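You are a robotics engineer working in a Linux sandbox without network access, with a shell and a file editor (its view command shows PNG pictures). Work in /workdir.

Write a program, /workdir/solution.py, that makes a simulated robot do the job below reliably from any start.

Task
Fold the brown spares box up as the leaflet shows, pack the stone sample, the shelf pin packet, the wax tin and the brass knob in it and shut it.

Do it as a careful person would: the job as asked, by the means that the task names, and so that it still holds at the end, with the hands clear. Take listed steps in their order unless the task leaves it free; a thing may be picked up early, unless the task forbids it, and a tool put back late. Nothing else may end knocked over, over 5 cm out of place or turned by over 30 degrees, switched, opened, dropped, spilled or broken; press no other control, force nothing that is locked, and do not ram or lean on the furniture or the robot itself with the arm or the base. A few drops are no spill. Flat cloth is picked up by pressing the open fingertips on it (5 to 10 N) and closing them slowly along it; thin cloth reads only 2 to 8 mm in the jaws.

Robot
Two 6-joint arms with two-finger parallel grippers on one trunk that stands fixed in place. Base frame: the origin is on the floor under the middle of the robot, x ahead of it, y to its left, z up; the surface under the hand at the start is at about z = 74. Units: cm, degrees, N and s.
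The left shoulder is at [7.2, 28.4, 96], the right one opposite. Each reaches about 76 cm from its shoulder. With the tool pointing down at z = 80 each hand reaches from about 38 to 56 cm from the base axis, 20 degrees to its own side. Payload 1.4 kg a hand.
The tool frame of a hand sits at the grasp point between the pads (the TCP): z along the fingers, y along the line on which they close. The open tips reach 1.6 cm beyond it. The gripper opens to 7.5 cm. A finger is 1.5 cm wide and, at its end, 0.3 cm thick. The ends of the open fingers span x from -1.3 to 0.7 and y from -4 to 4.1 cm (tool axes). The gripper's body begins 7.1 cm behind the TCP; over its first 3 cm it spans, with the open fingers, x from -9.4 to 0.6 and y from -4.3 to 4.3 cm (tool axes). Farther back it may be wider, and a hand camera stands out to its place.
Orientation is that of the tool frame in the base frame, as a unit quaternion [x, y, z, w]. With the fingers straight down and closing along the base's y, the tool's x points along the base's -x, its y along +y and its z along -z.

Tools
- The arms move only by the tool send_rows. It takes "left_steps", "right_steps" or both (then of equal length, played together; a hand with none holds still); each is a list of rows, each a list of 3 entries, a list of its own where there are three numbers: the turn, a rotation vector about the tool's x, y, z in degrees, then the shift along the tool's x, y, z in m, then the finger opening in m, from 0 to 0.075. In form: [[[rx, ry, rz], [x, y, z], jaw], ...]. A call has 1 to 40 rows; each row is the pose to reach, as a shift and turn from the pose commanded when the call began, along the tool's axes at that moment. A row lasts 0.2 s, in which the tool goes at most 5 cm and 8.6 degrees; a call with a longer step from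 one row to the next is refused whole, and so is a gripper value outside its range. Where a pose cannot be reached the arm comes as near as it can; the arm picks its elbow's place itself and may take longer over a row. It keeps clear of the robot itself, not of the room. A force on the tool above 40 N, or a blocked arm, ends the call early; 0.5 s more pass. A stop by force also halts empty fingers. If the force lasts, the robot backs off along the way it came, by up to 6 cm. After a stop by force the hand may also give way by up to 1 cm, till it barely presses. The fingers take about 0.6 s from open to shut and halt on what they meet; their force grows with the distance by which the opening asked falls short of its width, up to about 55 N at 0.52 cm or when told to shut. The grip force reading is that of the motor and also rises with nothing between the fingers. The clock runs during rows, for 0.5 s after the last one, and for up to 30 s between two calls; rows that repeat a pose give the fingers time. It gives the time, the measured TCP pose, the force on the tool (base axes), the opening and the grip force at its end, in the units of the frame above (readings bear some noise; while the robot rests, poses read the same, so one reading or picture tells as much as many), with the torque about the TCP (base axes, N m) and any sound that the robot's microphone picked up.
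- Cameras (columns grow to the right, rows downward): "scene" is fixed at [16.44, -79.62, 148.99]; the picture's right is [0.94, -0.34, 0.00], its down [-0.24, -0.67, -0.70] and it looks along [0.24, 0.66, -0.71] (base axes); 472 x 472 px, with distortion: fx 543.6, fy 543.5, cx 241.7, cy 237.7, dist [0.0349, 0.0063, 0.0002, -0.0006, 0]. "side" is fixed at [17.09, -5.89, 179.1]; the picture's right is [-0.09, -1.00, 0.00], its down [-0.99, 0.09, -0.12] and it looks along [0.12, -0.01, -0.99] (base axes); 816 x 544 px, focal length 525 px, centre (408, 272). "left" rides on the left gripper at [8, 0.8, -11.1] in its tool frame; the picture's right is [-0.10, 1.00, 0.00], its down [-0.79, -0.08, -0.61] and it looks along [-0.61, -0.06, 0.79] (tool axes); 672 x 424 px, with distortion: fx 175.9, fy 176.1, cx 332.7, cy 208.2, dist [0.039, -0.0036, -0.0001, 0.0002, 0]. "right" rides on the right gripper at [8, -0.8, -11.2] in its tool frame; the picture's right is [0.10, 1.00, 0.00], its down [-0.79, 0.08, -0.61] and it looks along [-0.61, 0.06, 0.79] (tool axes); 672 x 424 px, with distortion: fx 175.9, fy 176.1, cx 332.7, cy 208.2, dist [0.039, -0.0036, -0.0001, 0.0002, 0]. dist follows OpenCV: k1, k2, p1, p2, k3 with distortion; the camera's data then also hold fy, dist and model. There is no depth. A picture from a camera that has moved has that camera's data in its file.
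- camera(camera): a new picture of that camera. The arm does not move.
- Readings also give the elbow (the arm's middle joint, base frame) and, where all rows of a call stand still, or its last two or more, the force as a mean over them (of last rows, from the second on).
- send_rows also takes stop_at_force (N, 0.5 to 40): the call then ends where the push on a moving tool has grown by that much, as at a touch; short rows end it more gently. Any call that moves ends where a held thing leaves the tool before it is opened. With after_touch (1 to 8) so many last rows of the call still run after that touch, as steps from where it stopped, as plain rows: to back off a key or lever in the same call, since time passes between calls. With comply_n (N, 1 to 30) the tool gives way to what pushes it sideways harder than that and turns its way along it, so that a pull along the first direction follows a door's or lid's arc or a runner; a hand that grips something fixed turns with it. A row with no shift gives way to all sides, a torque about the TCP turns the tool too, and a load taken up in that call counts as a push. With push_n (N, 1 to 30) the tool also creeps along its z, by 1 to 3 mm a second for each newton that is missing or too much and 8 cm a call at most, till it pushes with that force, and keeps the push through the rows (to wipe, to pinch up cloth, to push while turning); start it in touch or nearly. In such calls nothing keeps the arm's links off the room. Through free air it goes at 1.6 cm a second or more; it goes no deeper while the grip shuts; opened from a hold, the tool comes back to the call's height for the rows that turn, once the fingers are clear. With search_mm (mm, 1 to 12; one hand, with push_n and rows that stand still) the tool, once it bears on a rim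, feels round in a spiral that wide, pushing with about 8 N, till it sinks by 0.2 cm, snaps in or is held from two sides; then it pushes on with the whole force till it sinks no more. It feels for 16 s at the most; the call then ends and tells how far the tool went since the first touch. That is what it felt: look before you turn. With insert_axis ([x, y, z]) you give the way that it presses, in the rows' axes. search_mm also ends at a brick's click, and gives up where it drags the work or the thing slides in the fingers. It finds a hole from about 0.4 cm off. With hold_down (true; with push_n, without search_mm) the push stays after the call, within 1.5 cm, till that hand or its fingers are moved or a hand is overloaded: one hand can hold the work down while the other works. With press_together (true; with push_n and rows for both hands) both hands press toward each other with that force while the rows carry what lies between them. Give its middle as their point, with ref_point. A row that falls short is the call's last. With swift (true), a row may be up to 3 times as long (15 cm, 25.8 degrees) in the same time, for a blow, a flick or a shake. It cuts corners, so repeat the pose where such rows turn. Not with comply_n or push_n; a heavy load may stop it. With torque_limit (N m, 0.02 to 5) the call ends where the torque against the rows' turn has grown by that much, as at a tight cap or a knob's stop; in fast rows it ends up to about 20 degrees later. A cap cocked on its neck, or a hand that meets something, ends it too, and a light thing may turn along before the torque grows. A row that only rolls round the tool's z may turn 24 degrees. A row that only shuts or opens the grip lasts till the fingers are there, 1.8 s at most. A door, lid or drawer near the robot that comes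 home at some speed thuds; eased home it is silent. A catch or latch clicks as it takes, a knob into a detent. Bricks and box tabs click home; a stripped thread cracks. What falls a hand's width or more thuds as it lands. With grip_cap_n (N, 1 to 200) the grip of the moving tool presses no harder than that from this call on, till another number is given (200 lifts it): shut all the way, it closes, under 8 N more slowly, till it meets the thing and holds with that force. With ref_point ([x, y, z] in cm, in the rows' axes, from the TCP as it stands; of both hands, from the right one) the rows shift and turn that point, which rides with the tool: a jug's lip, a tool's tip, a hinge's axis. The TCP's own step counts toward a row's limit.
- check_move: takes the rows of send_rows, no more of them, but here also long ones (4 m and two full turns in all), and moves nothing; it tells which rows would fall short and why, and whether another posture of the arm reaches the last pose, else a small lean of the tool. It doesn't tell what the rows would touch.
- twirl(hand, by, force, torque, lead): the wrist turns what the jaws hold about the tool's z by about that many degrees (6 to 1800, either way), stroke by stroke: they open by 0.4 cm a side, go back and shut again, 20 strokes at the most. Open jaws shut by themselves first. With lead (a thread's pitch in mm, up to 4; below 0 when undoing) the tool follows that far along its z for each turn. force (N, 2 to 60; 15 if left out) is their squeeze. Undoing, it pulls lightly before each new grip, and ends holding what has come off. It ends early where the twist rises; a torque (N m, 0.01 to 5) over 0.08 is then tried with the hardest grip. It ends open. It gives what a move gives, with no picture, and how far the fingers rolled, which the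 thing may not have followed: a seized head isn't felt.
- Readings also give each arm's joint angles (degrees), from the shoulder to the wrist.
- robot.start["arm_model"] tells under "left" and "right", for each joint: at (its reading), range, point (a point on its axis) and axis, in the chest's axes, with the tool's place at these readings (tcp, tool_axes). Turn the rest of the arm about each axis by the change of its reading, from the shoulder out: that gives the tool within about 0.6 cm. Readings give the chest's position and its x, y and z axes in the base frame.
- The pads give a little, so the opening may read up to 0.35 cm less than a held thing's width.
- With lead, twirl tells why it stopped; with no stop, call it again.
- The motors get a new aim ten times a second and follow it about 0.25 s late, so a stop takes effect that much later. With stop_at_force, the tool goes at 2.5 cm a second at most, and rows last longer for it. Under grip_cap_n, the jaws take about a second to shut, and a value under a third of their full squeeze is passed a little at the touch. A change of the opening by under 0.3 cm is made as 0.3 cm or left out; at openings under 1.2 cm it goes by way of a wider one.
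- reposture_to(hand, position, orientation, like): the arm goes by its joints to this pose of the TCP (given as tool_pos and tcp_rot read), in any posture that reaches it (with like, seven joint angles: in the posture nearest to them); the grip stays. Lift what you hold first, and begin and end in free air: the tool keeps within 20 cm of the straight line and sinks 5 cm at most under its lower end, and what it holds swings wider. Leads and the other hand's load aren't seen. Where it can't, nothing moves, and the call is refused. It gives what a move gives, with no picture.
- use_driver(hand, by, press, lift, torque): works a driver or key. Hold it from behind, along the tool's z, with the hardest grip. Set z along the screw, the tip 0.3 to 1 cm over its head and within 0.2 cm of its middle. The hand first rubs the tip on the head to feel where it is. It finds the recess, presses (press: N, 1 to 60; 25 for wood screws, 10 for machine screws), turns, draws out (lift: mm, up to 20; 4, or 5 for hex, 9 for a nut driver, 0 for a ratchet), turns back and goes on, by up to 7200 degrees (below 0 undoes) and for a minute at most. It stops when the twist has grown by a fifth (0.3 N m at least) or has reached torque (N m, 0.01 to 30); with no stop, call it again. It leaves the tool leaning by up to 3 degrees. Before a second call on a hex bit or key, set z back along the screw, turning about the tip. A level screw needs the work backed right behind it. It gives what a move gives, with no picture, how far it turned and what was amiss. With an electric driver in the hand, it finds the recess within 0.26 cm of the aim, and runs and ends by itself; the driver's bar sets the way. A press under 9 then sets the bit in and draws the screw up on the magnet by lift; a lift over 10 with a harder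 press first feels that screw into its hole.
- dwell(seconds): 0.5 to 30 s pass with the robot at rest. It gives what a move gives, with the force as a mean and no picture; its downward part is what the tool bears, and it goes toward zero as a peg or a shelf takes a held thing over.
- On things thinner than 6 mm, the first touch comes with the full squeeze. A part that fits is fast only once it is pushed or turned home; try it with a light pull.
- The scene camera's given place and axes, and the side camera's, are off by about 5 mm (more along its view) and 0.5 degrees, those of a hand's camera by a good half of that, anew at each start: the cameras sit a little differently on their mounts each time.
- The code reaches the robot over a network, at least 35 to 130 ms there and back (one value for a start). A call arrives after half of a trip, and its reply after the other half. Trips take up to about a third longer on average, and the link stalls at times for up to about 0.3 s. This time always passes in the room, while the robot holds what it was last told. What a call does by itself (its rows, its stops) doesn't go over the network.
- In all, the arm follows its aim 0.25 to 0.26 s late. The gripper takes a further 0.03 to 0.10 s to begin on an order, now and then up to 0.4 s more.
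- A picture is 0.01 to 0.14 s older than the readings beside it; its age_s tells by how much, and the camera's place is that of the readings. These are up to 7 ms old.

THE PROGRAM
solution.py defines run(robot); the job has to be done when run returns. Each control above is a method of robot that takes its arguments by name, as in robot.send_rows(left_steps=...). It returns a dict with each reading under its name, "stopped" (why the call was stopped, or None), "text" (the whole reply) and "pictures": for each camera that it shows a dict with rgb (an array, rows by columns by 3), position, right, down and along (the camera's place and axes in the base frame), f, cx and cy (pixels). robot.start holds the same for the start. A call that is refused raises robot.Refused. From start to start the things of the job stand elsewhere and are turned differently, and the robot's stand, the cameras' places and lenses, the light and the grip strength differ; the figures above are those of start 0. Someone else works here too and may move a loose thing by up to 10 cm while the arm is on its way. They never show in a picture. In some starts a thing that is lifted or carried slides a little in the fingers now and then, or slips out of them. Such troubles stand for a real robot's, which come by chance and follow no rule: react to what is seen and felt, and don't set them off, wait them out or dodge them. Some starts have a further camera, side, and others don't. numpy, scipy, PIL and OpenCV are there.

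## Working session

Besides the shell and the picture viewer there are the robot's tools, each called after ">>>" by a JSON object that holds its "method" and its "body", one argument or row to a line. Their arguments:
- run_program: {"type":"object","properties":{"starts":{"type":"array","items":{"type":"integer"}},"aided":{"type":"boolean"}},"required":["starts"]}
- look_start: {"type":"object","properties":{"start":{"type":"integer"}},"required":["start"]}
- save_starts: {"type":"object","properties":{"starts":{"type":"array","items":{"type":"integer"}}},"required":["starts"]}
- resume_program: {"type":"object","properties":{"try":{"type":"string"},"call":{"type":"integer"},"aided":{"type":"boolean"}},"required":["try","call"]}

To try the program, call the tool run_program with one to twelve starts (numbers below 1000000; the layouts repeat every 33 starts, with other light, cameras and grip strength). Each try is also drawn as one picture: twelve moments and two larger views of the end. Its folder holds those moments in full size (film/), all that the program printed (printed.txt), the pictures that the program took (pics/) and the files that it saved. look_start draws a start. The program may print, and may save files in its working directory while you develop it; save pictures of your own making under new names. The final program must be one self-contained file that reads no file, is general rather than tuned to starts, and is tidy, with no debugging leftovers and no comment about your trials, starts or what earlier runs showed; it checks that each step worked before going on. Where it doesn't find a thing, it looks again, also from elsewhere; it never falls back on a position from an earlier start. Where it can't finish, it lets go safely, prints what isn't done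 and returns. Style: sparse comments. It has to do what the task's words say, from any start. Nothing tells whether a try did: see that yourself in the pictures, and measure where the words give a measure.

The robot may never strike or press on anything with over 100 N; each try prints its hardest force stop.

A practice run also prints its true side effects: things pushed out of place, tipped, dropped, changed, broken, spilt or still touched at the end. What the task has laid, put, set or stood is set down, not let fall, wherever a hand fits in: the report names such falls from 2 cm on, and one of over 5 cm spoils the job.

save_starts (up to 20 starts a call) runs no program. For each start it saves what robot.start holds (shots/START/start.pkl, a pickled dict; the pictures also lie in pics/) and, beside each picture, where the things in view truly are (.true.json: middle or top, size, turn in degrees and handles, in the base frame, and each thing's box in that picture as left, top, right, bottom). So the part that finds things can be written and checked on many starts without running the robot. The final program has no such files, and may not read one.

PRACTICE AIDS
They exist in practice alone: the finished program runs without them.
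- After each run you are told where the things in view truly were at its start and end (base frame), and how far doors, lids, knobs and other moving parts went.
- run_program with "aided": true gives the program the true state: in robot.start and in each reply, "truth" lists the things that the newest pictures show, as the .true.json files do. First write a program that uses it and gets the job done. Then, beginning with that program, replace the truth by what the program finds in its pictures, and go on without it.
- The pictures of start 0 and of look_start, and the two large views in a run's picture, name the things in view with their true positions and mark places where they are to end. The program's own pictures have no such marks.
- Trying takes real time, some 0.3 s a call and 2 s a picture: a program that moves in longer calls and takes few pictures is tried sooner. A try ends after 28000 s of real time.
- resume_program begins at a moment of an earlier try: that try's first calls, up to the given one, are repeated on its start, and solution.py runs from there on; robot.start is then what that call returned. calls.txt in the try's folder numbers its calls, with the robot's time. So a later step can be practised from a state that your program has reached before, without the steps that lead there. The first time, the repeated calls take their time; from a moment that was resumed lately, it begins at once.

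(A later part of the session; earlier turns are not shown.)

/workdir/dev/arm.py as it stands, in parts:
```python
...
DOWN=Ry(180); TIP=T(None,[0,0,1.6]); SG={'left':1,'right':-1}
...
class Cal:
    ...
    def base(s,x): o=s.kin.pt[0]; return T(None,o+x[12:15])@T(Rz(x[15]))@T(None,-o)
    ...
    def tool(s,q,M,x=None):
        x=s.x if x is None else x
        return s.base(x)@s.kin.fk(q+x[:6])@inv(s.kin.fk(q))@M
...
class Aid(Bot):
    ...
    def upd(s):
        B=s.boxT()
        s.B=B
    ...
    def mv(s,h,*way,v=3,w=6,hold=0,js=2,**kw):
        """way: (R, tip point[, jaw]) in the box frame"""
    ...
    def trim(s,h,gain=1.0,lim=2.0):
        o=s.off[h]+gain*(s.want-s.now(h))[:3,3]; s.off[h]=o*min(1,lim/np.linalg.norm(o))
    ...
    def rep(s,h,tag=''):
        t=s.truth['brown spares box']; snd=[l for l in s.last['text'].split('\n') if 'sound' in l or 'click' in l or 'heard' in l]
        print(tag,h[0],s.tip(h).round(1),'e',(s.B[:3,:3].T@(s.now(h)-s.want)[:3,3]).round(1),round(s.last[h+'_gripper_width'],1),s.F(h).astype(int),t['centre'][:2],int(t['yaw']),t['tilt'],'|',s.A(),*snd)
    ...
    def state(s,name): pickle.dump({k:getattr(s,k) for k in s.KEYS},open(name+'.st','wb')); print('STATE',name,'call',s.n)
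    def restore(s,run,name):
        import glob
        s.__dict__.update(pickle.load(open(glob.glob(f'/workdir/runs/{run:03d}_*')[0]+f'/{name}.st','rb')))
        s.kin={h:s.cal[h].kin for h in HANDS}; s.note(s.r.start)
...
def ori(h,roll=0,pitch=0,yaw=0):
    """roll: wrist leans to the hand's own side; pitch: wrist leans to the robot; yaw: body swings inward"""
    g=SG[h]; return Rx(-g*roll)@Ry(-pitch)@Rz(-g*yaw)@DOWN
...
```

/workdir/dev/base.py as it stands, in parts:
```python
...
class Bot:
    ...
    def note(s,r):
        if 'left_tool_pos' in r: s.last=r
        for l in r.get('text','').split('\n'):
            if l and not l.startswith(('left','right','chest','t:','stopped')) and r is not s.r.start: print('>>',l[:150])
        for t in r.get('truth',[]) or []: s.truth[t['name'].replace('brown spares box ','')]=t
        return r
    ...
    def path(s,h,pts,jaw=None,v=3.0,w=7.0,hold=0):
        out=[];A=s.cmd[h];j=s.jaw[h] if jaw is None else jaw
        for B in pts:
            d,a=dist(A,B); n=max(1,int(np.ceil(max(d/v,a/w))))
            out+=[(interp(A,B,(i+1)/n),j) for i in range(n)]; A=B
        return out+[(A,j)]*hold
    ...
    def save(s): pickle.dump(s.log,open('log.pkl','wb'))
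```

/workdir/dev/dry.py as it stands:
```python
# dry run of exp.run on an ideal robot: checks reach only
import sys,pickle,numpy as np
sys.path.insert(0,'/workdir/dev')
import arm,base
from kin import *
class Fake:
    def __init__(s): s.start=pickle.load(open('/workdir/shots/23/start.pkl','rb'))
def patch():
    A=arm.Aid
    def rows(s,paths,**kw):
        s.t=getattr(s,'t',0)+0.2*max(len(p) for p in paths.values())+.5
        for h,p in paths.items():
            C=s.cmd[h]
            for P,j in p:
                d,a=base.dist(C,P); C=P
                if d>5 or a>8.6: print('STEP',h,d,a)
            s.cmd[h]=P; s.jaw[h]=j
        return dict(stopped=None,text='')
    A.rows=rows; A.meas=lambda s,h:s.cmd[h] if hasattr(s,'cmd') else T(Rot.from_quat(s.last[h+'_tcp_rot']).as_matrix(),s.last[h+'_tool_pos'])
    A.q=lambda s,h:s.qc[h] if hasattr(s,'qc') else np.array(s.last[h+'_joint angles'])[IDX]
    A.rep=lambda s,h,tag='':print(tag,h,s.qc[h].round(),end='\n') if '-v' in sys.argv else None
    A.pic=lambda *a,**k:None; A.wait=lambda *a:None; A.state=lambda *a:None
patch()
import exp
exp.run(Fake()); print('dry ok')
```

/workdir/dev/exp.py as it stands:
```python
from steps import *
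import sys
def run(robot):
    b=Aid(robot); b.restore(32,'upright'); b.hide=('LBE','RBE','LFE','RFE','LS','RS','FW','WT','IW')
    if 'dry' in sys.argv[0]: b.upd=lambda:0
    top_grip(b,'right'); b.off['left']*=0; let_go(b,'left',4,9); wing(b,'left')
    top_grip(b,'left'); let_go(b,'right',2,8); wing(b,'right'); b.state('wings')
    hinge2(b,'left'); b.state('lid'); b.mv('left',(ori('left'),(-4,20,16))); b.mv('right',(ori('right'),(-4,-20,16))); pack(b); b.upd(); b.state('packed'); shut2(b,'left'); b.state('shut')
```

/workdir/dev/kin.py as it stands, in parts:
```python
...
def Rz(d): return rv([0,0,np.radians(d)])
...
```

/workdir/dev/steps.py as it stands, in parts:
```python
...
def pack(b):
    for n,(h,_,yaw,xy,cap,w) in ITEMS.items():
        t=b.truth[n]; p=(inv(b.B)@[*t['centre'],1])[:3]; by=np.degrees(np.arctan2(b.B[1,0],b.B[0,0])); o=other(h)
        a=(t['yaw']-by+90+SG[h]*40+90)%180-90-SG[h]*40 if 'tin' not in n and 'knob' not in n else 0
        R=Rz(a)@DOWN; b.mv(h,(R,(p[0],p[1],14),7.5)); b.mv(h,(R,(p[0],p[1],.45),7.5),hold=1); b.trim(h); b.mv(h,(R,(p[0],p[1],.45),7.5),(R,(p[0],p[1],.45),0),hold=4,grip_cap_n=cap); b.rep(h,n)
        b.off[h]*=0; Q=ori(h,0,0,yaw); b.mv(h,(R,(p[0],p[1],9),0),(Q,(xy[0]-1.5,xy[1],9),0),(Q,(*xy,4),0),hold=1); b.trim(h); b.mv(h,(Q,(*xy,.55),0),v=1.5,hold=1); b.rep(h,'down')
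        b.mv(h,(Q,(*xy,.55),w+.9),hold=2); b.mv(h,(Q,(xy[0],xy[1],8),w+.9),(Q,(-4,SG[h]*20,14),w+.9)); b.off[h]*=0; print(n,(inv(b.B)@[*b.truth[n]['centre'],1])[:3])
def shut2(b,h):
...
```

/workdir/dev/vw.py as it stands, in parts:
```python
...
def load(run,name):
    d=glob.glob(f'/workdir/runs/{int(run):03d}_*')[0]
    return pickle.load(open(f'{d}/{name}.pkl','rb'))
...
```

```bash
cd /workdir; python3 - <<'E'
import pickle,sys
sys.path.insert(0,'dev')
from arm import *
s=pickle.load(open('runs/034_start23/lid.st','rb'))
a=pickle.load(open('runs/034_start23/abort.pkl','rb'))
L=a['last']; print(L['text'])
M=T(Rot.from_quat(L['left_tcp_rot']).as_matrix(),L['left_tool_pos']); q=np.array(L['left_joint angles'])[IDX]
P=s['cal']['left'].tool(q,M)@TIP; print(P); print(s['off'], s['cal']['left'].x)
E
python3 -c "
from PIL import Image
a=Image.open('/workdir/runs/034_start23/film/11_448s.png');b=Image.open('/workdir/runs/034_start23/film/09_433s.png');print(a.size)
c=Image.new('RGB',(1200,600));w,h=a.size
c.paste(b.crop((w*.3,h*.5,w*.9,h)).resize((600,600)),(0,0));c.paste(a.crop((w*.3,h*.5,w*.9,h)).resize((600,600)),(600,0));c.save('/workdir/v/a.png')"
```

```text
t: 448.3
left_tool_pos: [29.75, 27.59, 77.17]
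left_tcp_rot: [0.911, 0.409, -0.033, -0.029]
left_force: [-0.4, -0.6, -1.4]
left_wrist_torque: [-0.09, 0.02, 0.01]
left_gripper_width: 7.32
left_grip_force: 0.0
left_joint angles: [15.5, 14.8, 0.0, 142.5, 27.8, 90.2, -116.2]
left_elbow: [14.4, 27.71, 121.53]
right_tool_pos: [31.56, -19.25, 92.3]
right_tcp_rot: [0.024, 0.999, 0.002, 0.034]
right_force: [0.6, 0.1, 0.4]
right_wrist_torque: [-0.01, 0.0, 0.0]
right_gripper_width: 2.95
right_grip_force: 0.0
right_joint angles: [20.0, 7.8, 0.0, 108.7, 59.8, 91.2, 22.7]
right_elbow: [11.29, -28.11, 122.19]
left joints allow a turn about the tool's z of: [0.0, -250.0]
chest position: [0.01, -0.01, 95.98]
chest axes: [[1.0, 0.0, 0.0], [0.0, 1.0, 0.0], [0.0, 0.0, 1.0]]
stops so far: 1, the hardest at 68 N
stopped in row 6 (left hand): the force on the tool passed its limit at 68 N (the readings are from after the stop); the commanded pose is now the measured one
[[ 0.64  0.77 -0.03 29.35]
 [ 0.77 -0.64 -0.01 27.35]
 [-0.02 -0.02 -1.   75.63]
 [ 0.    0.    0.    1.  ]]
{'left': array([ 0., -0., -0.]), 'right': array([0., 0., 0.])} [-0.45  0.13 -0.06 -3.45 -0.89  1.28 -0.01 -0.09 -0.05  0.05  0.01  0.   -1.65 -0.05  0.13  0.45]
(640, 400)
```

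View /workdir/v/a.png

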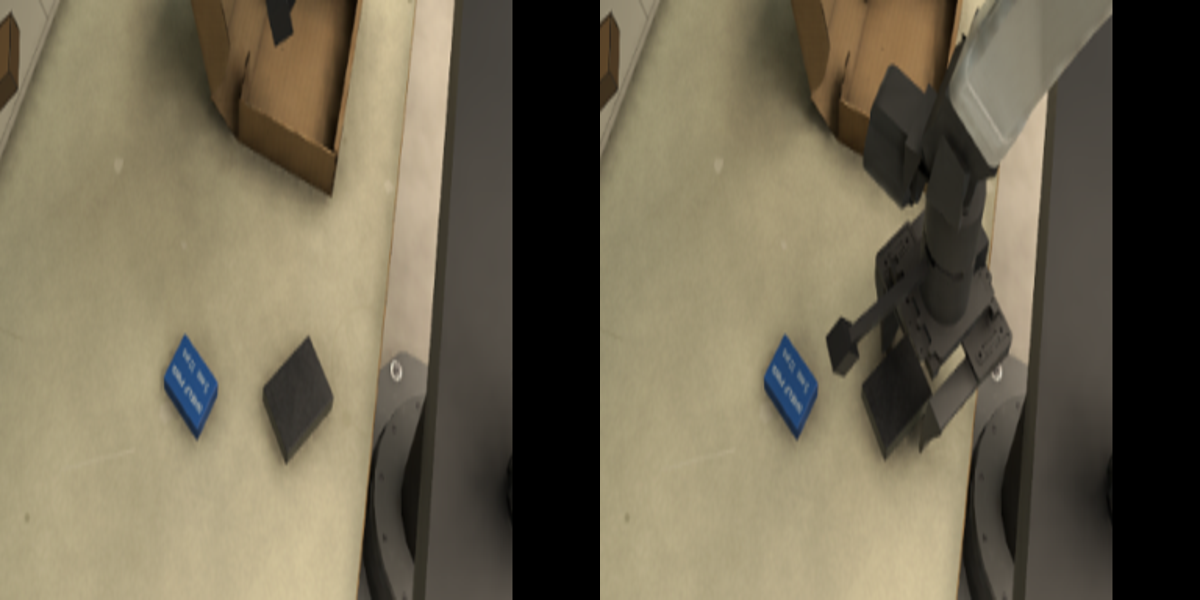

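```bash
cd /workdir; python3 - <<'E'
s=open('dev/steps.py').read()
s=s.replace("b.mv(h,(R,(p[0],p[1],14),7.5)); b.mv(h,(R,(p[0],p[1],.45),7.5),hold=1); b.trim(h); b.mv(h,(R,(p[0],p[1],.45),7.5),(R,(p[0],p[1],.45),0),hold=4,grip_cap_n=cap)",
"b.mv(h,(R,(p[0],p[1],12),7.5),(R,(p[0],p[1],4),7.5),hold=1); b.rep(h,'over'); b.trim(h); b.mv(h,(R,(p[0],p[1],3),7.5),hold=1); b.rep(h,'over'); b.mv(h,(R,(p[0],p[1],.5),7.5),v=.6,hold=1); b.rep(h,'at'); b.mv(h,(R,(p[0],p[1],.5),0),hold=4,grip_cap_n=cap)")
open('dev/steps.py','w').write(s)
s=open('dev/base.py').read()
s=s.replace("'t:','stopped'))","'t:','stopped','taken'))")
open('dev/base.py','w').write(s)
open('dev/exp.py','w').write('''from steps import *
import sys
def run(robot):
    b=Aid(robot); b.restore(34,'lid'); b.hide=('LBE','RBE','LFE','RFE','LS','RS','FW','WT','IW')
    if 'dry' in sys.argv[0]: b.upd=lambda:0
    b.mv('left',(ori('left'),(-4,20,16))); b.mv('right',(ori('right'),(-4,-20,16))); pack(b); b.upd(); b.state('packed'); shut2(b,'left'); b.state('shut')
''')
E
python3 dev/dry.py | grep -E "UNREACH|PLATFORM|NEAR|TABLE|STEP|Error|dry" | head
```

```text
dry ok
```

>>> {"method": "resume_program", "body": {
  "try": "034_start23",
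  "call": 201,
  "aided": true
}}

```text
start 23: the program ran to its end; ended at 524 s after 34 calls; force stops 0; side effects: none; picture: runs/035_start23/film.png
truly, at the start (base frame, cm): brown spares box middle [39.1, 3.3, 74.1], turned -87.0 degrees; stone sample middle [30.2, 27.3, 74.9], turned 141.0 degrees; brown spares box inside top [39.2, 3.3, 74.2], turned -87.0 degrees; shelf pin packet middle [42.7, 30.9, 74.9], turned -20.0 degrees; wax tin middle [51.6, -18.9, 74.9], turned -76.0 degrees; brass knob middle [42.5, -22.5, 75.0], turned 91.0 degrees; brown spares box left side middle [38.5, 16.0, 74.1], turned to 0.0 degrees (shut 90.0, open 0.0); brown spares box left front ear middle [28.9, 15.5, 74.1], turned to -0.0 degrees (shut 90.0, open 0.0); brown spares box left back ear middle [48.0, 16.4, 74.1], turned to 0.0 degrees (shut 90.0, open 0.0); brown spares box front wall middle [29.5, 2.9, 74.1], turned to -0.0 degrees (shut 90.0, open 0.0); brown spares box wall top middle [26.7, 2.7, 74.1], turned to -0.0 degrees (shut 90.0, open 0.0); brown spares box back wall middle [48.7, 3.7, 74.1], turned to -0.0 degrees (shut 90.0, open 0.0); brown spares box inner wall middle [23.9, 2.6, 74.1], turned to -0.0 degrees (shut 90.0, open 0.0); brown spares box left lid wing middle [57.7, 15.9, 74.1], turned to 0.0 degrees (shut 90.0, open 0.0); brown spares box lid middle [57.9, 4.1, 74.1], turned to 0.0 degrees (shut 90.0, open 0.0); brown spares box right side middle [39.7, -9.4, 74.1], turned to 0.0 degrees (shut 90.0, open 0.0)
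truly, at the end (base frame, cm): brown spares box middle [26.8, 8.3, 74.1], turned -113.0 degrees; stone sample middle [30.1, 12.2, 75.1], turned 157.0 degrees; brown spares box inside top [26.9, 8.2, 74.2], turned -113.0 degrees; shelf pin packet middle [34.0, 2.8, 75.1], turned 92.0 degrees; wax tin middle [39.8, -5.5, 74.9], turned 16.0 degrees; brass knob middle [33.3, -3.7, 75.2], turned 93.0 degrees; brown spares box left side middle [30.7, 17.6, 76.7], turned to 88.7 degrees (shut 90.0, open 0.0); brown spares box left back ear middle [36.1, 12.4, 76.7], turned to 83.1 degrees (shut 90.0, open 0.0); brown spares box right lid wing middle [38.3, -7.9, 79.6], turned to 70.8 degrees (shut 90.0, open 0.0); brown spares box wall top middle [20.5, 10.9, 79.4], turned to 74.7 degrees (shut 90.0, open 0.0); brown spares box left lid wing middle [46.0, 10.7, 79.7], turned to 90.6 degrees (shut 90.0, open 0.0); brown spares box inner wall middle [20.8, 10.8, 76.9], turned to 103.7 degrees (shut 90.0, open 0.0); brown spares box front wall middle [20.3, 11.0, 76.7], turned to 89.6 degrees (shut 90.0, open 0.0); brown spares box back wall middle [35.6, 4.6, 74.1], turned to 0.1 degrees (shut 90.0, open 0.0); brown spares box right back ear middle [30.4, -1.3, 76.7], turned to 82.9 degrees (shut 90.0, open 0.0); brown spares box lid middle [43.0, 1.4, 77.8], turned to 33.9 degrees (shut 90.0, open 0.0)
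truly, parts that move: brown spares box left side turns from 90 (shut) to 0 (open) degrees: 0 at the start, 0 to 89.2 on the way, 88.7 at the end; brown spares box left front ear turns from 90 (shut) to 0 (open) degrees: -0 at the start, -0 to -0 on the way, -0 at the end; brown spares box left back ear turns from 90 (shut) to 0 (open) degrees: 0 at the start, 0 to 90 on the way, 83.1 at the end; brown spares box front wall turns from 90 (shut) to 0 (open) degrees: -0 at the start, -0 to 89.7 on the way, 89.6 at the end; brown spares box wall top turns from 90 (shut) to 0 (open) degrees: -0 at the start, -0 to 76.5 on the way, 74.7 at the end; brown spares box back wall turns from 90 (shut) to 0 (open) degrees: -0 at the start, -0 to 90.5 on the way, 0.1 at the end; brown spares box inner wall turns from 90 (shut) to 0 (open) degrees: -0 at the start, -0 to 105.5 on the way, 103.7 at the end; brown spares box left lid wing turns from 90 (shut) to 0 (open) degrees: 0 at the start, 0 to 156.8 on the way, 90.6 at the end
over l [-6.6 27.2  4. ] e [-0.  0.  0.] 7.3 [0 0 1] [36.3, 0.0] -91 0 | BW:38 LLW:91 lid:34 RLW:88 LF:65
over l [-6.6 27.2  2.9] e [ 0.   0.  -0.1] 7.3 [ 0 -1  2] [36.3, 0.0] -91 0 | BW:38 LLW:91 lid:34 RLW:88 LF:65
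at l [-6.6 27.2  0.4] e [-0.   0.  -0.1] 7.3 [0 1 2] [36.3, 0.0] -91 0 | BW:38 LLW:91 lid:34 RLW:88 LF:65
stone sample l [-6.6 27.2  0.3] e [-0.1  0.  -0.2] 5.0 [-2  0  1] [36.3, 0.0] -91 0 | BW:38 LLW:91 lid:34 RLW:88 LF:65
down l [1.8 4.8 0.6] e [-0.5  0.4  0.1] 5.0 [ 0 -3  9] [36.3, 0.0] -91 0 | BW:38 LLW:91 lid:34 RLW:88 LF:65
stone sample [1.62 4.73 1.1 ]
over r [ 15.5 -18.9   4.7] e [-0.1 -0.3  0.7] 7.5 [ 0 -1  2] [36.3, 0.0] -91 0 | BW:38 LLW:91 lid:34 RLW:88 LF:65
over r [ 15.6 -18.6   2.9] e [ 0.   0.1 -0.1] 7.5 [-5 -1  1] [36.3, 0.0] -91 0 | BW:38 LLW:91 lid:34 RLW:88 LF:65
at r [ 15.8 -18.5   0.4] e [ 0.2  0.1 -0.1] 7.5 [ 0 -1  2] [36.3, 0.0] -91 0 | BW:38 LLW:91 lid:34 RLW:88 LF:65
wax tin r [ 15.8 -18.6   0.3] e [ 0.2  0.1 -0.2] 4.9 [4 1 2] [36.3, 0.0] -91 0 | BW:38 LLW:91 lid:34 RLW:88 LF:65
down r [ 2.1 -4.9  0.5] e [-0.2 -0.1 -0.1] 4.9 [-2 -2  2] [26.7, 10.1] -112 0 | BW:62 LLW:91 lid:47 RLW:88 LF:64
wax tin [ 2.19 -5.06  0.9 ]
over l [ 5.8 31.   3.9] e [-0.1 -0.  -0.1] 7.5 [ 1 -1  1] [26.5, 10.3] -114 0 | BW:36 LLW:91 lid:33 RLW:88 LF:64
over l [ 5.9 31.   3. ] e [ 0. -0.  0.] 7.5 [0 0 2] [26.5, 10.3] -114 0 | BW:36 LLW:91 lid:33 RLW:88 LF:64
at l [ 6.  31.   0.6] e [ 0.2 -0.   0.1] 7.5 [ 0 -1  2] [26.5, 10.3] -114 0 | BW:36 LLW:91 lid:33 RLW:88 LF:64
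shelf pin packet l [ 5.9 30.9  0.4] e [ 0.  -0.1 -0.1] 5.3 [-3  0  2] [26.5, 10.3] -114 0 | BW:36 LLW:91 lid:33 RLW:88 LF:64
down l [-2.9  3.7  0.7] e [-0.  -0.1  0.2] 5.3 [-1 -1  7] [26.3, 9.9] -118 0 | LLW:91 lid:32 RLW:88 LF:58
shelf pin packet [-3.37  3.74  1.1 ]
over r [  6.5 -22.7   4.6] e [-0.1 -0.3  0.6] 7.4 [-1 -2  0] [26.3, 9.9] -118 0 | LLW:91 lid:31 RLW:88 LF:58
over r [  6.6 -22.4   3. ] e [0. 0. 0.] 7.4 [0 0 2] [26.3, 9.9] -118 0 | LLW:91 lid:31 RLW:88 LF:58
at r [  6.7 -22.3   0.5] e [0.1 0.1 0. ] 7.4 [ 0 -1  2] [26.3, 9.9] -118 0 | LLW:91 lid:31 RLW:88 LF:58
brass knob r [  6.6 -22.2   0.4] e [ 0.1  0.2 -0.1] 3.3 [-3 -1  2] [26.3, 9.9] -118 0 | LLW:91 lid:31 RLW:88 LF:58
down r [-2.9 -3.7  0.8] e [-0.   0.1  0.2] 3.3 [-1  1  4] [26.7, 8.7] -113 0 | LLW:91 lid:34 RLW:61 LF:58
brass knob [-2.93 -3.75  1.2 ]
STATE packed call 235
UNREACH left [14. 20. 17.] [  -0.64   45.98   58.28   87.     46.85 -117.  ] 2.31656418775314
```

```bash
cd /workdir; python3 - <<'E'
s=open('dev/steps.py').read()
s=s.replace("R=Rz(a)@DOWN; b.mv(h,(R,(p[0],p[1],12),7.5),(R,(p[0],p[1],4),7.5),hold=1); b.rep(h,'over'); b.trim(h); b.mv(h,(R,(p[0],p[1],3),7.5),hold=1); b.rep(h,'over'); b.mv(h,(R,(p[0],p[1],.5),7.5),v=.6,hold=1); b.rep(h,'at');",
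"R=Rz(a)@DOWN; b.mv(h,(R,(p[0],p[1],12),7.5),(R,(p[0],p[1],4),7.5),hold=1); b.trim(h); b.mv(h,(R,(p[0],p[1],3),7.5),hold=1); b.mv(h,(R,(p[0],p[1],.5),7.5),v=.6,hold=1);")
s=s.replace("b.mv(h,(R,(p[0],p[1],9),0),(Q,(xy[0]-1.5,xy[1],9),0)","b.mv(h,(R,(p[0],p[1],9),0),(R,(-3,SG[h]*20,9),0),(Q,(-2,SG[h]*14,9),0),(Q,(xy[0]-1.5,xy[1],9),0)")
s=s.replace("(Q,(xy[0],xy[1],8),w+.9),(Q,(-4,SG[h]*20,14),w+.9))","(Q,(xy[0],xy[1],8),w+.9),(Q,(-3,SG[h]*10,10),w+.9),(Q,(-4,SG[h]*20,14),w+.9))")
open('dev/steps.py','w').write(s)
E
python3 dev/dry.py | grep -E "UNREACH|PLATFORM|NEAR|TABLE|STEP|Error|dry" | head
```

```text
dry ok
```

>>> {"method": "resume_program", "body": {
  "try": "034_start23",
  "call": 201,
  "aided": true
}}

```text
start 23: the program ran to its end; ended at 585 s after 58 calls; force stops 0; side effects: none; picture: runs/036_start23/film.png
truly, at the start (base frame, cm): brown spares box middle [39.1, 3.3, 74.1], turned -87.0 degrees; stone sample middle [30.2, 27.3, 74.9], turned 141.0 degrees; brown spares box inside top [39.2, 3.3, 74.2], turned -87.0 degrees; shelf pin packet middle [42.7, 30.9, 74.9], turned -20.0 degrees; wax tin middle [51.6, -18.9, 74.9], turned -76.0 degrees; brass knob middle [42.5, -22.5, 75.0], turned 91.0 degrees; brown spares box left side middle [38.5, 16.0, 74.1], turned to 0.0 degrees (shut 90.0, open 0.0); brown spares box left front ear middle [28.9, 15.5, 74.1], turned to -0.0 degrees (shut 90.0, open 0.0); brown spares box left back ear middle [48.0, 16.4, 74.1], turned to 0.0 degrees (shut 90.0, open 0.0); brown spares box front wall middle [29.5, 2.9, 74.1], turned to -0.0 degrees (shut 90.0, open 0.0); brown spares box wall top middle [26.7, 2.7, 74.1], turned to -0.0 degrees (shut 90.0, open 0.0); brown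 spares box back wall middle [48.7, 3.7, 74.1], turned to -0.0 degrees (shut 90.0, open 0.0); brown spares box inner wall middle [23.9, 2.6, 74.1], turned to -0.0 degrees (shut 90.0, open 0.0); brown spares box left lid wing middle [57.7, 15.9, 74.1], turned to 0.0 degrees (shut 90.0, open 0.0); brown spares box lid middle [57.9, 4.1, 74.1], turned to 0.0 degrees (shut 90.0, open 0.0); brown spares box right side middle [39.7, -9.4, 74.1], turned to 0.0 degrees (shut 90.0, open 0.0)
truly, at the end (base frame, cm): brown spares box middle [36.4, -0.4, 74.1], turned -94.0 degrees; stone sample middle [38.4, 4.1, 75.1], turned 177.0 degrees; brown spares box inside top [36.6, -0.4, 74.2], turned -94.0 degrees; shelf pin packet middle [32.9, 3.9, 75.1], turned 86.0 degrees; wax tin middle [38.2, -5.5, 75.1], turned 12.0 degrees; brass knob middle [33.2, -4.3, 75.2], turned 92.0 degrees; brown spares box right front ear middle [29.3, -7.1, 76.7], turned to 89.6 degrees (shut 90.0, open 0.0); brown spares box right lid wing middle [36.1, -10.2, 77.1], turned to 88.5 degrees (shut 90.0, open 0.0); brown spares box right side middle [35.8, -10.5, 76.7], turned to 89.5 degrees (shut 90.0, open 0.0); brown spares box wall top middle [29.7, 0.0, 79.4], turned to 74.7 degrees (shut 90.0, open 0.0); brown spares box lid middle [37.0, -0.4, 79.1], turned to 94.0 degrees (shut 90.0, open 0.0); brown spares box inner wall middle [30.0, 0.0, 76.9], turned to 103.6 degrees (shut 90.0, open 0.0); brown spares box lid flap middle [30.4, 0.0, 76.7], turned to 86.6 degrees (shut 90.0, open 0.0); brown spares box left front ear middle [30.2, 7.2, 76.7], turned to 89.6 degrees (shut 90.0, open 0.0); brown spares box front wall middle [29.5, 0.0, 76.7], turned to 89.6 degrees (shut 90.0, open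 0.0); brown spares box left lid wing middle [37.3, 9.3, 77.1], turned to 90.3 degrees (shut 90.0, open 0.0)
truly, parts that move: brown spares box left side turns from 90 (shut) to 0 (open) degrees: 0 at the start, 0 to 89.5 on the way, 89.5 at the end; brown spares box left front ear turns from 90 (shut) to 0 (open) degrees: -0 at the start, -0 to 89.6 on the way, 89.6 at the end; brown spares box left back ear turns from 90 (shut) to 0 (open) degrees: 0 at the start, 0 to 90 on the way, 89.8 at the end; brown spares box front wall turns from 90 (shut) to 0 (open) degrees: -0 at the start, -0 to 89.6 on the way, 89.6 at the end; brown spares box wall top turns from 90 (shut) to 0 (open) degrees: -0 at the start, -0 to 74.7 on the way, 74.7 at the end; brown spares box back wall turns from 90 (shut) to 0 (open) degrees: -0 at the start, -0 to 90.5 on the way, 87.8 at the end; brown spares box inner wall turns from 90 (shut) to 0 (open) degrees: -0 at the start, -0 to 104.9 on the way, 103.6 at the end; brown spares box left lid wing turns from 90 (shut) to 0 (open) degrees: 0 at the start, 0 to 90.7 on the way, 90.3 at the end
LF:65
down r [ 2.1 -5.   0.6] e [-0.2 -0.2  0.1] 4.9 [-3 -3  5] [36.3, 0.0] -91 0 | BW:38 LLW:91 lid:34 RLW:88 LF:65
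wax tin [ 2.09 -5.06  1.1 ]
shelf pin packet l [ 5.9 30.9  0.4] e [ 0.  -0.1 -0.1] 5.3 [0 0 2] [36.3, 0.0] -91 0 | BW:38 LLW:91 lid:34 RLW:88 LF:65
down l [-3.4  4.   0.9] e [-0.5  0.2  0.3] 5.3 [ 0 -1  8] [36.3, 0.0] -91 0 | BW:38 LLW:91 lid:34 RLW:88 LF:65
shelf pin packet [-3.77  4.13  1.1 ]
brass knob r [  6.7 -22.2   0.4] e [ 0.2  0.2 -0.1] 3.3 [0 0 2] [36.3, 0.0] -91 0 | BW:38 LLW:91 lid:34 RLW:88 LF:65
down r [-3.1 -3.9  0.7] e [-0.2 -0.1  0.1] 3.3 [3 0 8] [36.3, 0.0] -91 0 | BW:38 LLW:91 lid:34 RLW:88 LF:65
brass knob [-3.03 -4.05  1.2 ]
STATE packed call 235
behind l [17.1  2.4 12.6] e [ 0.1 -0.1  0.1] 0.0 [-6  3  0] [36.4, -0.4] -94 0 | BW:40 LLW:91 lid:40 RLW:88 LF:65
(65, 38) l [ 7.3  2.6 14.9] e [-0.   0.1 -0.3] 0.0 [ 5 -2  1] [36.4, -0.4] -94 0 | BW:63 LLW:91 lid:44 RLW:88 LF:65
(90, 46) l [-0.2  2.6 12.9] e [ 0.1  0.1 -0.1] 0.0 [4 0 0] [36.4, -0.4] -94 0 | BW:63 LLW:91 lid:54 RLW:88 LF:65
(90, 64) l [-2.2  2.6 10.4] e [ 0.   0.1 -0. ] 0.0 [ 4 -1  0] [36.4, -0.4] -94 0 | BW:90 LLW:91 lid:64 RLW:88 LF:65
hold l [-2.3  2.4 10.5] e [-0.  -0.1  0.1] 0.0 [-3  1  1] [36.4, -0.4] -94 0 | BW:90 LLW:91 lid:63 RLW:88 LF:65
tuck -7 r [-7.  -0.8  9.8] e [0.  0.2 0.6] 0.0 [-2 -1  1] [36.4, -0.4] -94 0 | BW:90 LLW:91 lid:64 RLW:88 LF:71
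tuck -5.8 r [-6.  -0.9  8.8] e [-0.2  0.1  0.2] 0.0 [-3 -2  2] [36.4, -0.4] -94 0 | BW:90 LLW:91 lid:69 RLW:88 LF:92
tuck -5.2 r [-5.3 -0.9  8.5] e [-0.1  0.1  0. ] 0.0 [-3 -2  2] [36.4, -0.4] -94 0 | BW:90 LLW:91 lid:69 RLW:88 LF:106
l70 r [-5.7 -1.2  7.2] e [-0.5 -0.2 -1.3] 0.0 [0 1 1] [36.4, -0.4] -94 0 | BW:90 LLW:91 lid:74 RLW:88 LF:103
l76 r [-6.1 -1.3  6. ] e [-0.9 -0.3 -2.5] 0.0 [-1 -1  3] [36.4, -0.4] -94 0 | BW:90 LLW:90 lid:79 RLW:88 LF:100
79 l [-3.3  2.4  7.9] e [ 0.  -0.1  0.1] 0.0 [0 1 2] [36.4, -0.4] -94 0 | BW:90 LLW:90 lid:82 RLW:88 LF:99
85 l [-3.5  2.4  6.8] e [-0.  -0.1  0.1] 0.0 [0 0 2] [36.4, -0.4] -94 0 | BW:87 LLW:90 lid:87 RLW:88 LF:92
90 l [-3.6  2.3  5.8] e [-0.  -0.2 -0. ] 0.0 [0 1 2] [36.4, -0.4] -94 0 | BW:88 LLW:90 lid:92 RLW:88 LF:89
93 l [-3.5  2.3  5.4] e [ 0.  -0.2  0.1] 0.0 [0 1 2] [36.4, -0.4] -94 0 | BW:88 LLW:90 lid:94 RLW:88 LF:87
off l [-3.6  2.6 17.4] e [-0.1  0.1 -0.1] 0.0 [ 0  0 -2] [36.4, -0.4] -94 0 | BW:88 LLW:90 lid:94 RLW:88 LF:87
end l [-3.6  2.6 17.5] e [-0.   0.1  0.1] 0.0 [ 0  0 -1] [36.4, -0.4] -94 0 | BW:88 LLW:90 lid:94 RLW:88 LF:87
STATE shut call 259
```

View /workdir/runs/036_start23/film.png

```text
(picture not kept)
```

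```bash
cd /workdir; grep -n ">>" runs/036_start23/printed.txt | head; cat dev/kin.py dev/cam.py dev/flatfit.py dev/vw.py
```

```text
import numpy as np
from scipy.spatial.transform import Rotation as Rot

def rv(v):
    v=np.asarray(v,float); a=np.linalg.norm(v)
    if a<1e-12: return np.eye(3)
    k=v/a; K=np.array([[0,-k[2],k[1]],[k[2],0,-k[0]],[-k[1],k[0],0]])
    return np.eye(3)+np.sin(a)*K+(1-np.cos(a))*K@K
def logR(R): return Rot.from_matrix(R).as_rotvec()
def T(R=None,p=(0,0,0)):
    M=np.eye(4)
    if R is not None: M[:3,:3]=R
    M[:3,3]=p; return M
def Rx(d): return rv([np.radians(d),0,0])
def Ry(d): return rv([0,np.radians(d),0])
def Rz(d): return rv([0,0,np.radians(d)])
inv=np.linalg.inv
IDX=[0,1,3,4,5,6]
class Kin:
    def __init__(s,m,chest):
        s.at=np.array(m['at'])[IDX]; s.rng=np.array(m['range'])[IDX]
        s.pt=np.array(m['point'])[IDX]+chest; ax=np.array(m['axis'])[IDX]; s.ax=ax/np.linalg.norm(ax,axis=1)[:,None]
        R=np.array(m['tool_axes']).T; u,_,vt=np.linalg.svd(R)
        s.M=T(u@vt,np.array(m['tcp'])+chest)
    def fk(s,q,full=False):
        A=np.eye(4); ax=[];pt=[];As=[]
        for i in range(6):
            ax.append(A[:3,:3]@s.ax[i]); pt.append(A[:3,:3]@s.pt[i]+A[:3,3])
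            R=rv(s.ax[i]*np.radians(q[i]-s.at[i])); A=A@T(R,s.pt[i]-R@s.pt[i]); As.append(A)
        P=A@s.M
        if not full: return P
        ax=np.array(ax);pt=np.array(pt)
        J=np.vstack([np.cross(ax,P[:3,3]-pt).T,ax.T])
        return P,J,pt
    def ik(s,P,q0,n=40):
        q=np.array(q0,float)
        for i in range(n):
            C,J,_=s.fk(q,True)
            e=np.r_[P[:3,3]-C[:3,3],15*logR(P[:3,:3]@C[:3,:3].T)]
            if np.linalg.norm(e)<0.01: break
            J=J.copy();J[3:]*=15
            d=np.linalg.solve(J.T@J+1.0*np.eye(6),J.T@e)
            d*=min(1,0.4/np.abs(d).max())
            q=np.clip(q+np.degrees(d),s.rng[:,0],s.rng[:,1])
        return q,np.linalg.norm(e)
import numpy as np,cv2
class Cam:
    def __init__(s,p):
        s.img=p.get('rgb'); s.f=p['f']; s.fy=p.get('fy',p['f']); s.cx=p['cx']; s.cy=p['cy']
        s.dist=np.array(p.get('dist',[0,0,0,0,0]),float)
        R=np.array([p['right'],p['down'],p['along']],float).T; u,_,vt=np.linalg.svd(R)
        s.T=np.eye(4); s.T[:3,:3]=u@vt; s.T[:3,3]=p['position']
    def pix(s,c):
        z=np.maximum(c[...,2],1e-3); x=c[...,0]/z; y=c[...,1]/z
        k1,k2,p1,p2,k3=s.dist; r2=np.minimum(x*x+y*y,7.0); g=1+r2*(k1+r2*(k2+r2*k3))
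        return np.stack([s.f*(x*g+2*p1*x*y+p2*(r2+2*x*x))+s.cx,s.fy*(y*g+p1*(r2+2*y*y)+2*p2*x*y)+s.cy],-1)
    def proj(s,X,Tc=None):
        Tc=s.T if Tc is None else Tc
        return s.pix((np.asarray(X,float)-Tc[:3,3])@Tc[:3,:3])
    def rays(s,uv):
        uv=np.asarray(uv,float); xd=(uv[...,0]-s.cx)/s.f; yd=(uv[...,1]-s.cy)/s.fy; x=xd.copy();y=yd.copy()
        k1,k2,p1,p2,k3=s.dist
        for _ in range(8):
            r2=x*x+y*y; g=1+r2*(k1+r2*(k2+r2*k3))
            x,y=(xd-2*p1*x*y-p2*(r2+2*x*x))/g,(yd-p1*(r2+2*y*y)-2*p2*x*y)/g
        return np.stack([x,y,np.ones_like(x)],-1)
    def ground(s,uv,z,Tc=None):
        Tc=s.T if Tc is None else Tc
        d=s.rays(uv)@Tc[:3,:3].T
        return Tc[:3,3]+d*((z-Tc[2,3])/d[...,2:3])
    def sample(s,X,Tc=None):
        uv=s.proj(X,Tc).astype(np.float32)
        return cv2.remap(s.img,uv[...,0],uv[...,1],cv2.INTER_CUBIC)
from model import *
from cam import *
EP=edge_points()
def _outer():
    pts=[]
    for n,p,nr,h in EP:
        if h and (h==n or PANELS[h][0]==n): continue
        q=p+0.45*nr
        if any(cv2.pointPolygonTest(np.array(P[1],np.float32),(float(q[0]),float(q[1])),False)>=0 for P in PANELS.values()): continue
        pts.append([*p,*nr])
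    return np.array(pts)
OUT=_outer()
def brown(img):
    im=cv2.GaussianBlur(img.astype(np.float32),(0,0),0.7)+3
    return np.log(im[...,0]/im[...,1])+0.3*np.log(im[...,1]/im[...,2]),im
def fit_flat(cam,B,Tc,rng=(24,16,10,6,4,3),dbg=None):
    f,im=brown(cam.img); H,W=f.shape; lum=im.mean(2)
    X=np.c_[OUT[:,:2],np.full(len(OUT),TH*0.6)]@B[:3,:3].T+B[:3,3]; N=np.c_[OUT[:,2:],0*OUT[:,0]]@B[:3,:3].T
    Tn=np.cross([0,0,1],N); T0=Tc.copy()
    for r in rng:
        u=cam.proj(X,Tc); t=cam.proj(X+0.1*Tn,Tc)-u; t/=np.linalg.norm(t,axis=1)[:,None]+1e-9
        n=np.c_[t[:,1],-t[:,0]]; n*=np.sign(((cam.proj(X+0.1*N,Tc)-u)*n).sum(1))[:,None]
        ok=(((X-Tc[:3,3])@Tc[:3,2])>1)&(u[:,0]>4)&(u[:,0]<W-4)&(u[:,1]>4)&(u[:,1]<H-4)
        k=np.arange(-r-3,r+3.01,0.5); S=(u[:,None]+k[None,:,None]*n[:,None]).astype(np.float32)
        pf=cv2.remap(f,S[...,0],S[...,1],cv2.INTER_LINEAR,borderMode=cv2.BORDER_REPLICATE); pl=cv2.remap(lum,S[...,0],S[...,1],cv2.INTER_LINEAR,borderMode=cv2.BORDER_REPLICATE)
        g=(pf[:,:-8]-pf[:,8:])*(pl[:,8:]>pl[:,:-8]*0.95)*(pl[:,:-8]>35)*(pf[:,:-8]>0.25); kk=k[4:-4]
        g=g*np.exp(-0.5*(kk/(r*1.2))**2); j=g.argmax(1); gm=g[np.arange(len(g)),j]; ok&=gm>0.1
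        w=np.clip(g-0.7*gm[:,None],0,None)*(np.abs(kk[None]-kk[j][:,None])<3); d=(w*kk).sum(1)/(w.sum(1)+1e-9)
        tgt=u+d[:,None]*n
        for it in range(4):
            u1=cam.proj(X,Tc); e=((tgt-u1)*n).sum(1)
            J=np.zeros((len(X),6))
            for i in range(6):
                dd=np.zeros(6);dd[i]=1e-3; J[:,i]=((cam.proj(X,T(rv(dd[3:])@Tc[:3,:3],Tc[:3,3]+dd[:3]))-u1)*n).sum(1)/1e-3
            w=ok/(1+(e/(r/4))**2)**2/(r/4)**2
            pr=np.r_[np.ones(3)/1.5**2,np.ones(3)/0.08**2]; x=np.r_[Tc[:3,3]-T0[:3,3],logR(Tc[:3,:3]@T0[:3,:3].T)]
            dd=np.linalg.solve((J.T*w)@J+np.diag(pr),(J.T*w)@e-pr*x); Tc=T(rv(dd[3:])@Tc[:3,:3],Tc[:3,3]+dd[:3])
    good=ok&(np.abs(e)<1.2)
    if dbg is not None:
        for p,o in zip(cam.proj(X,Tc),good):
            if abs(p).max()<2000: cv2.circle(dbg,(int(p[0]*16+8),int(p[1]*16+8)),16,(0,255,0) if o else (0,0,255),-1,cv2.LINE_AA,4)
    return Tc,good.sum(),e[good].std() if good.any() else 9
import pickle,sys,cv2,numpy as np,glob
def load(run,name):
    d=glob.glob(f'/workdir/runs/{int(run):03d}_*')[0]
    return pickle.load(open(f'{d}/{name}.pkl','rb'))
def img(run,name): return np.ascontiguousarray(load(run,name)['p']['rgb'][:,:,::-1])
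def sheet(ims,cols,out='/workdir/v/a.png',scale=1):
    h=max(i.shape[0] for i in ims);w=max(i.shape[1] for i in ims)
    ims=[cv2.copyMakeBorder(i,0,h-i.shape[0],0,w-i.shape[1],0) for i in ims]
    while len(ims)%cols: ims.append(np.zeros_like(ims[0]))
    S=np.vstack([np.hstack(ims[i:i+cols]) for i in range(0,len(ims),cols)])
    if scale!=1: S=cv2.resize(S,None,fx=scale,fy=scale,interpolation=cv2.INTER_CUBIC if scale>1 else cv2.INTER_AREA)
    cv2.imwrite(out,S)
if __name__=='__main__':
    run=sys.argv[1];cols=int(sys.argv[2]);scale=float(sys.argv[3])
    ims=[]
    for n in sys.argv[4:]:
        im=img(run,n); cv2.putText(im,n,(5,20),0,0.6,(0,255,255),2); ims.append(im)
    sheet(ims,cols,scale=scale)
```

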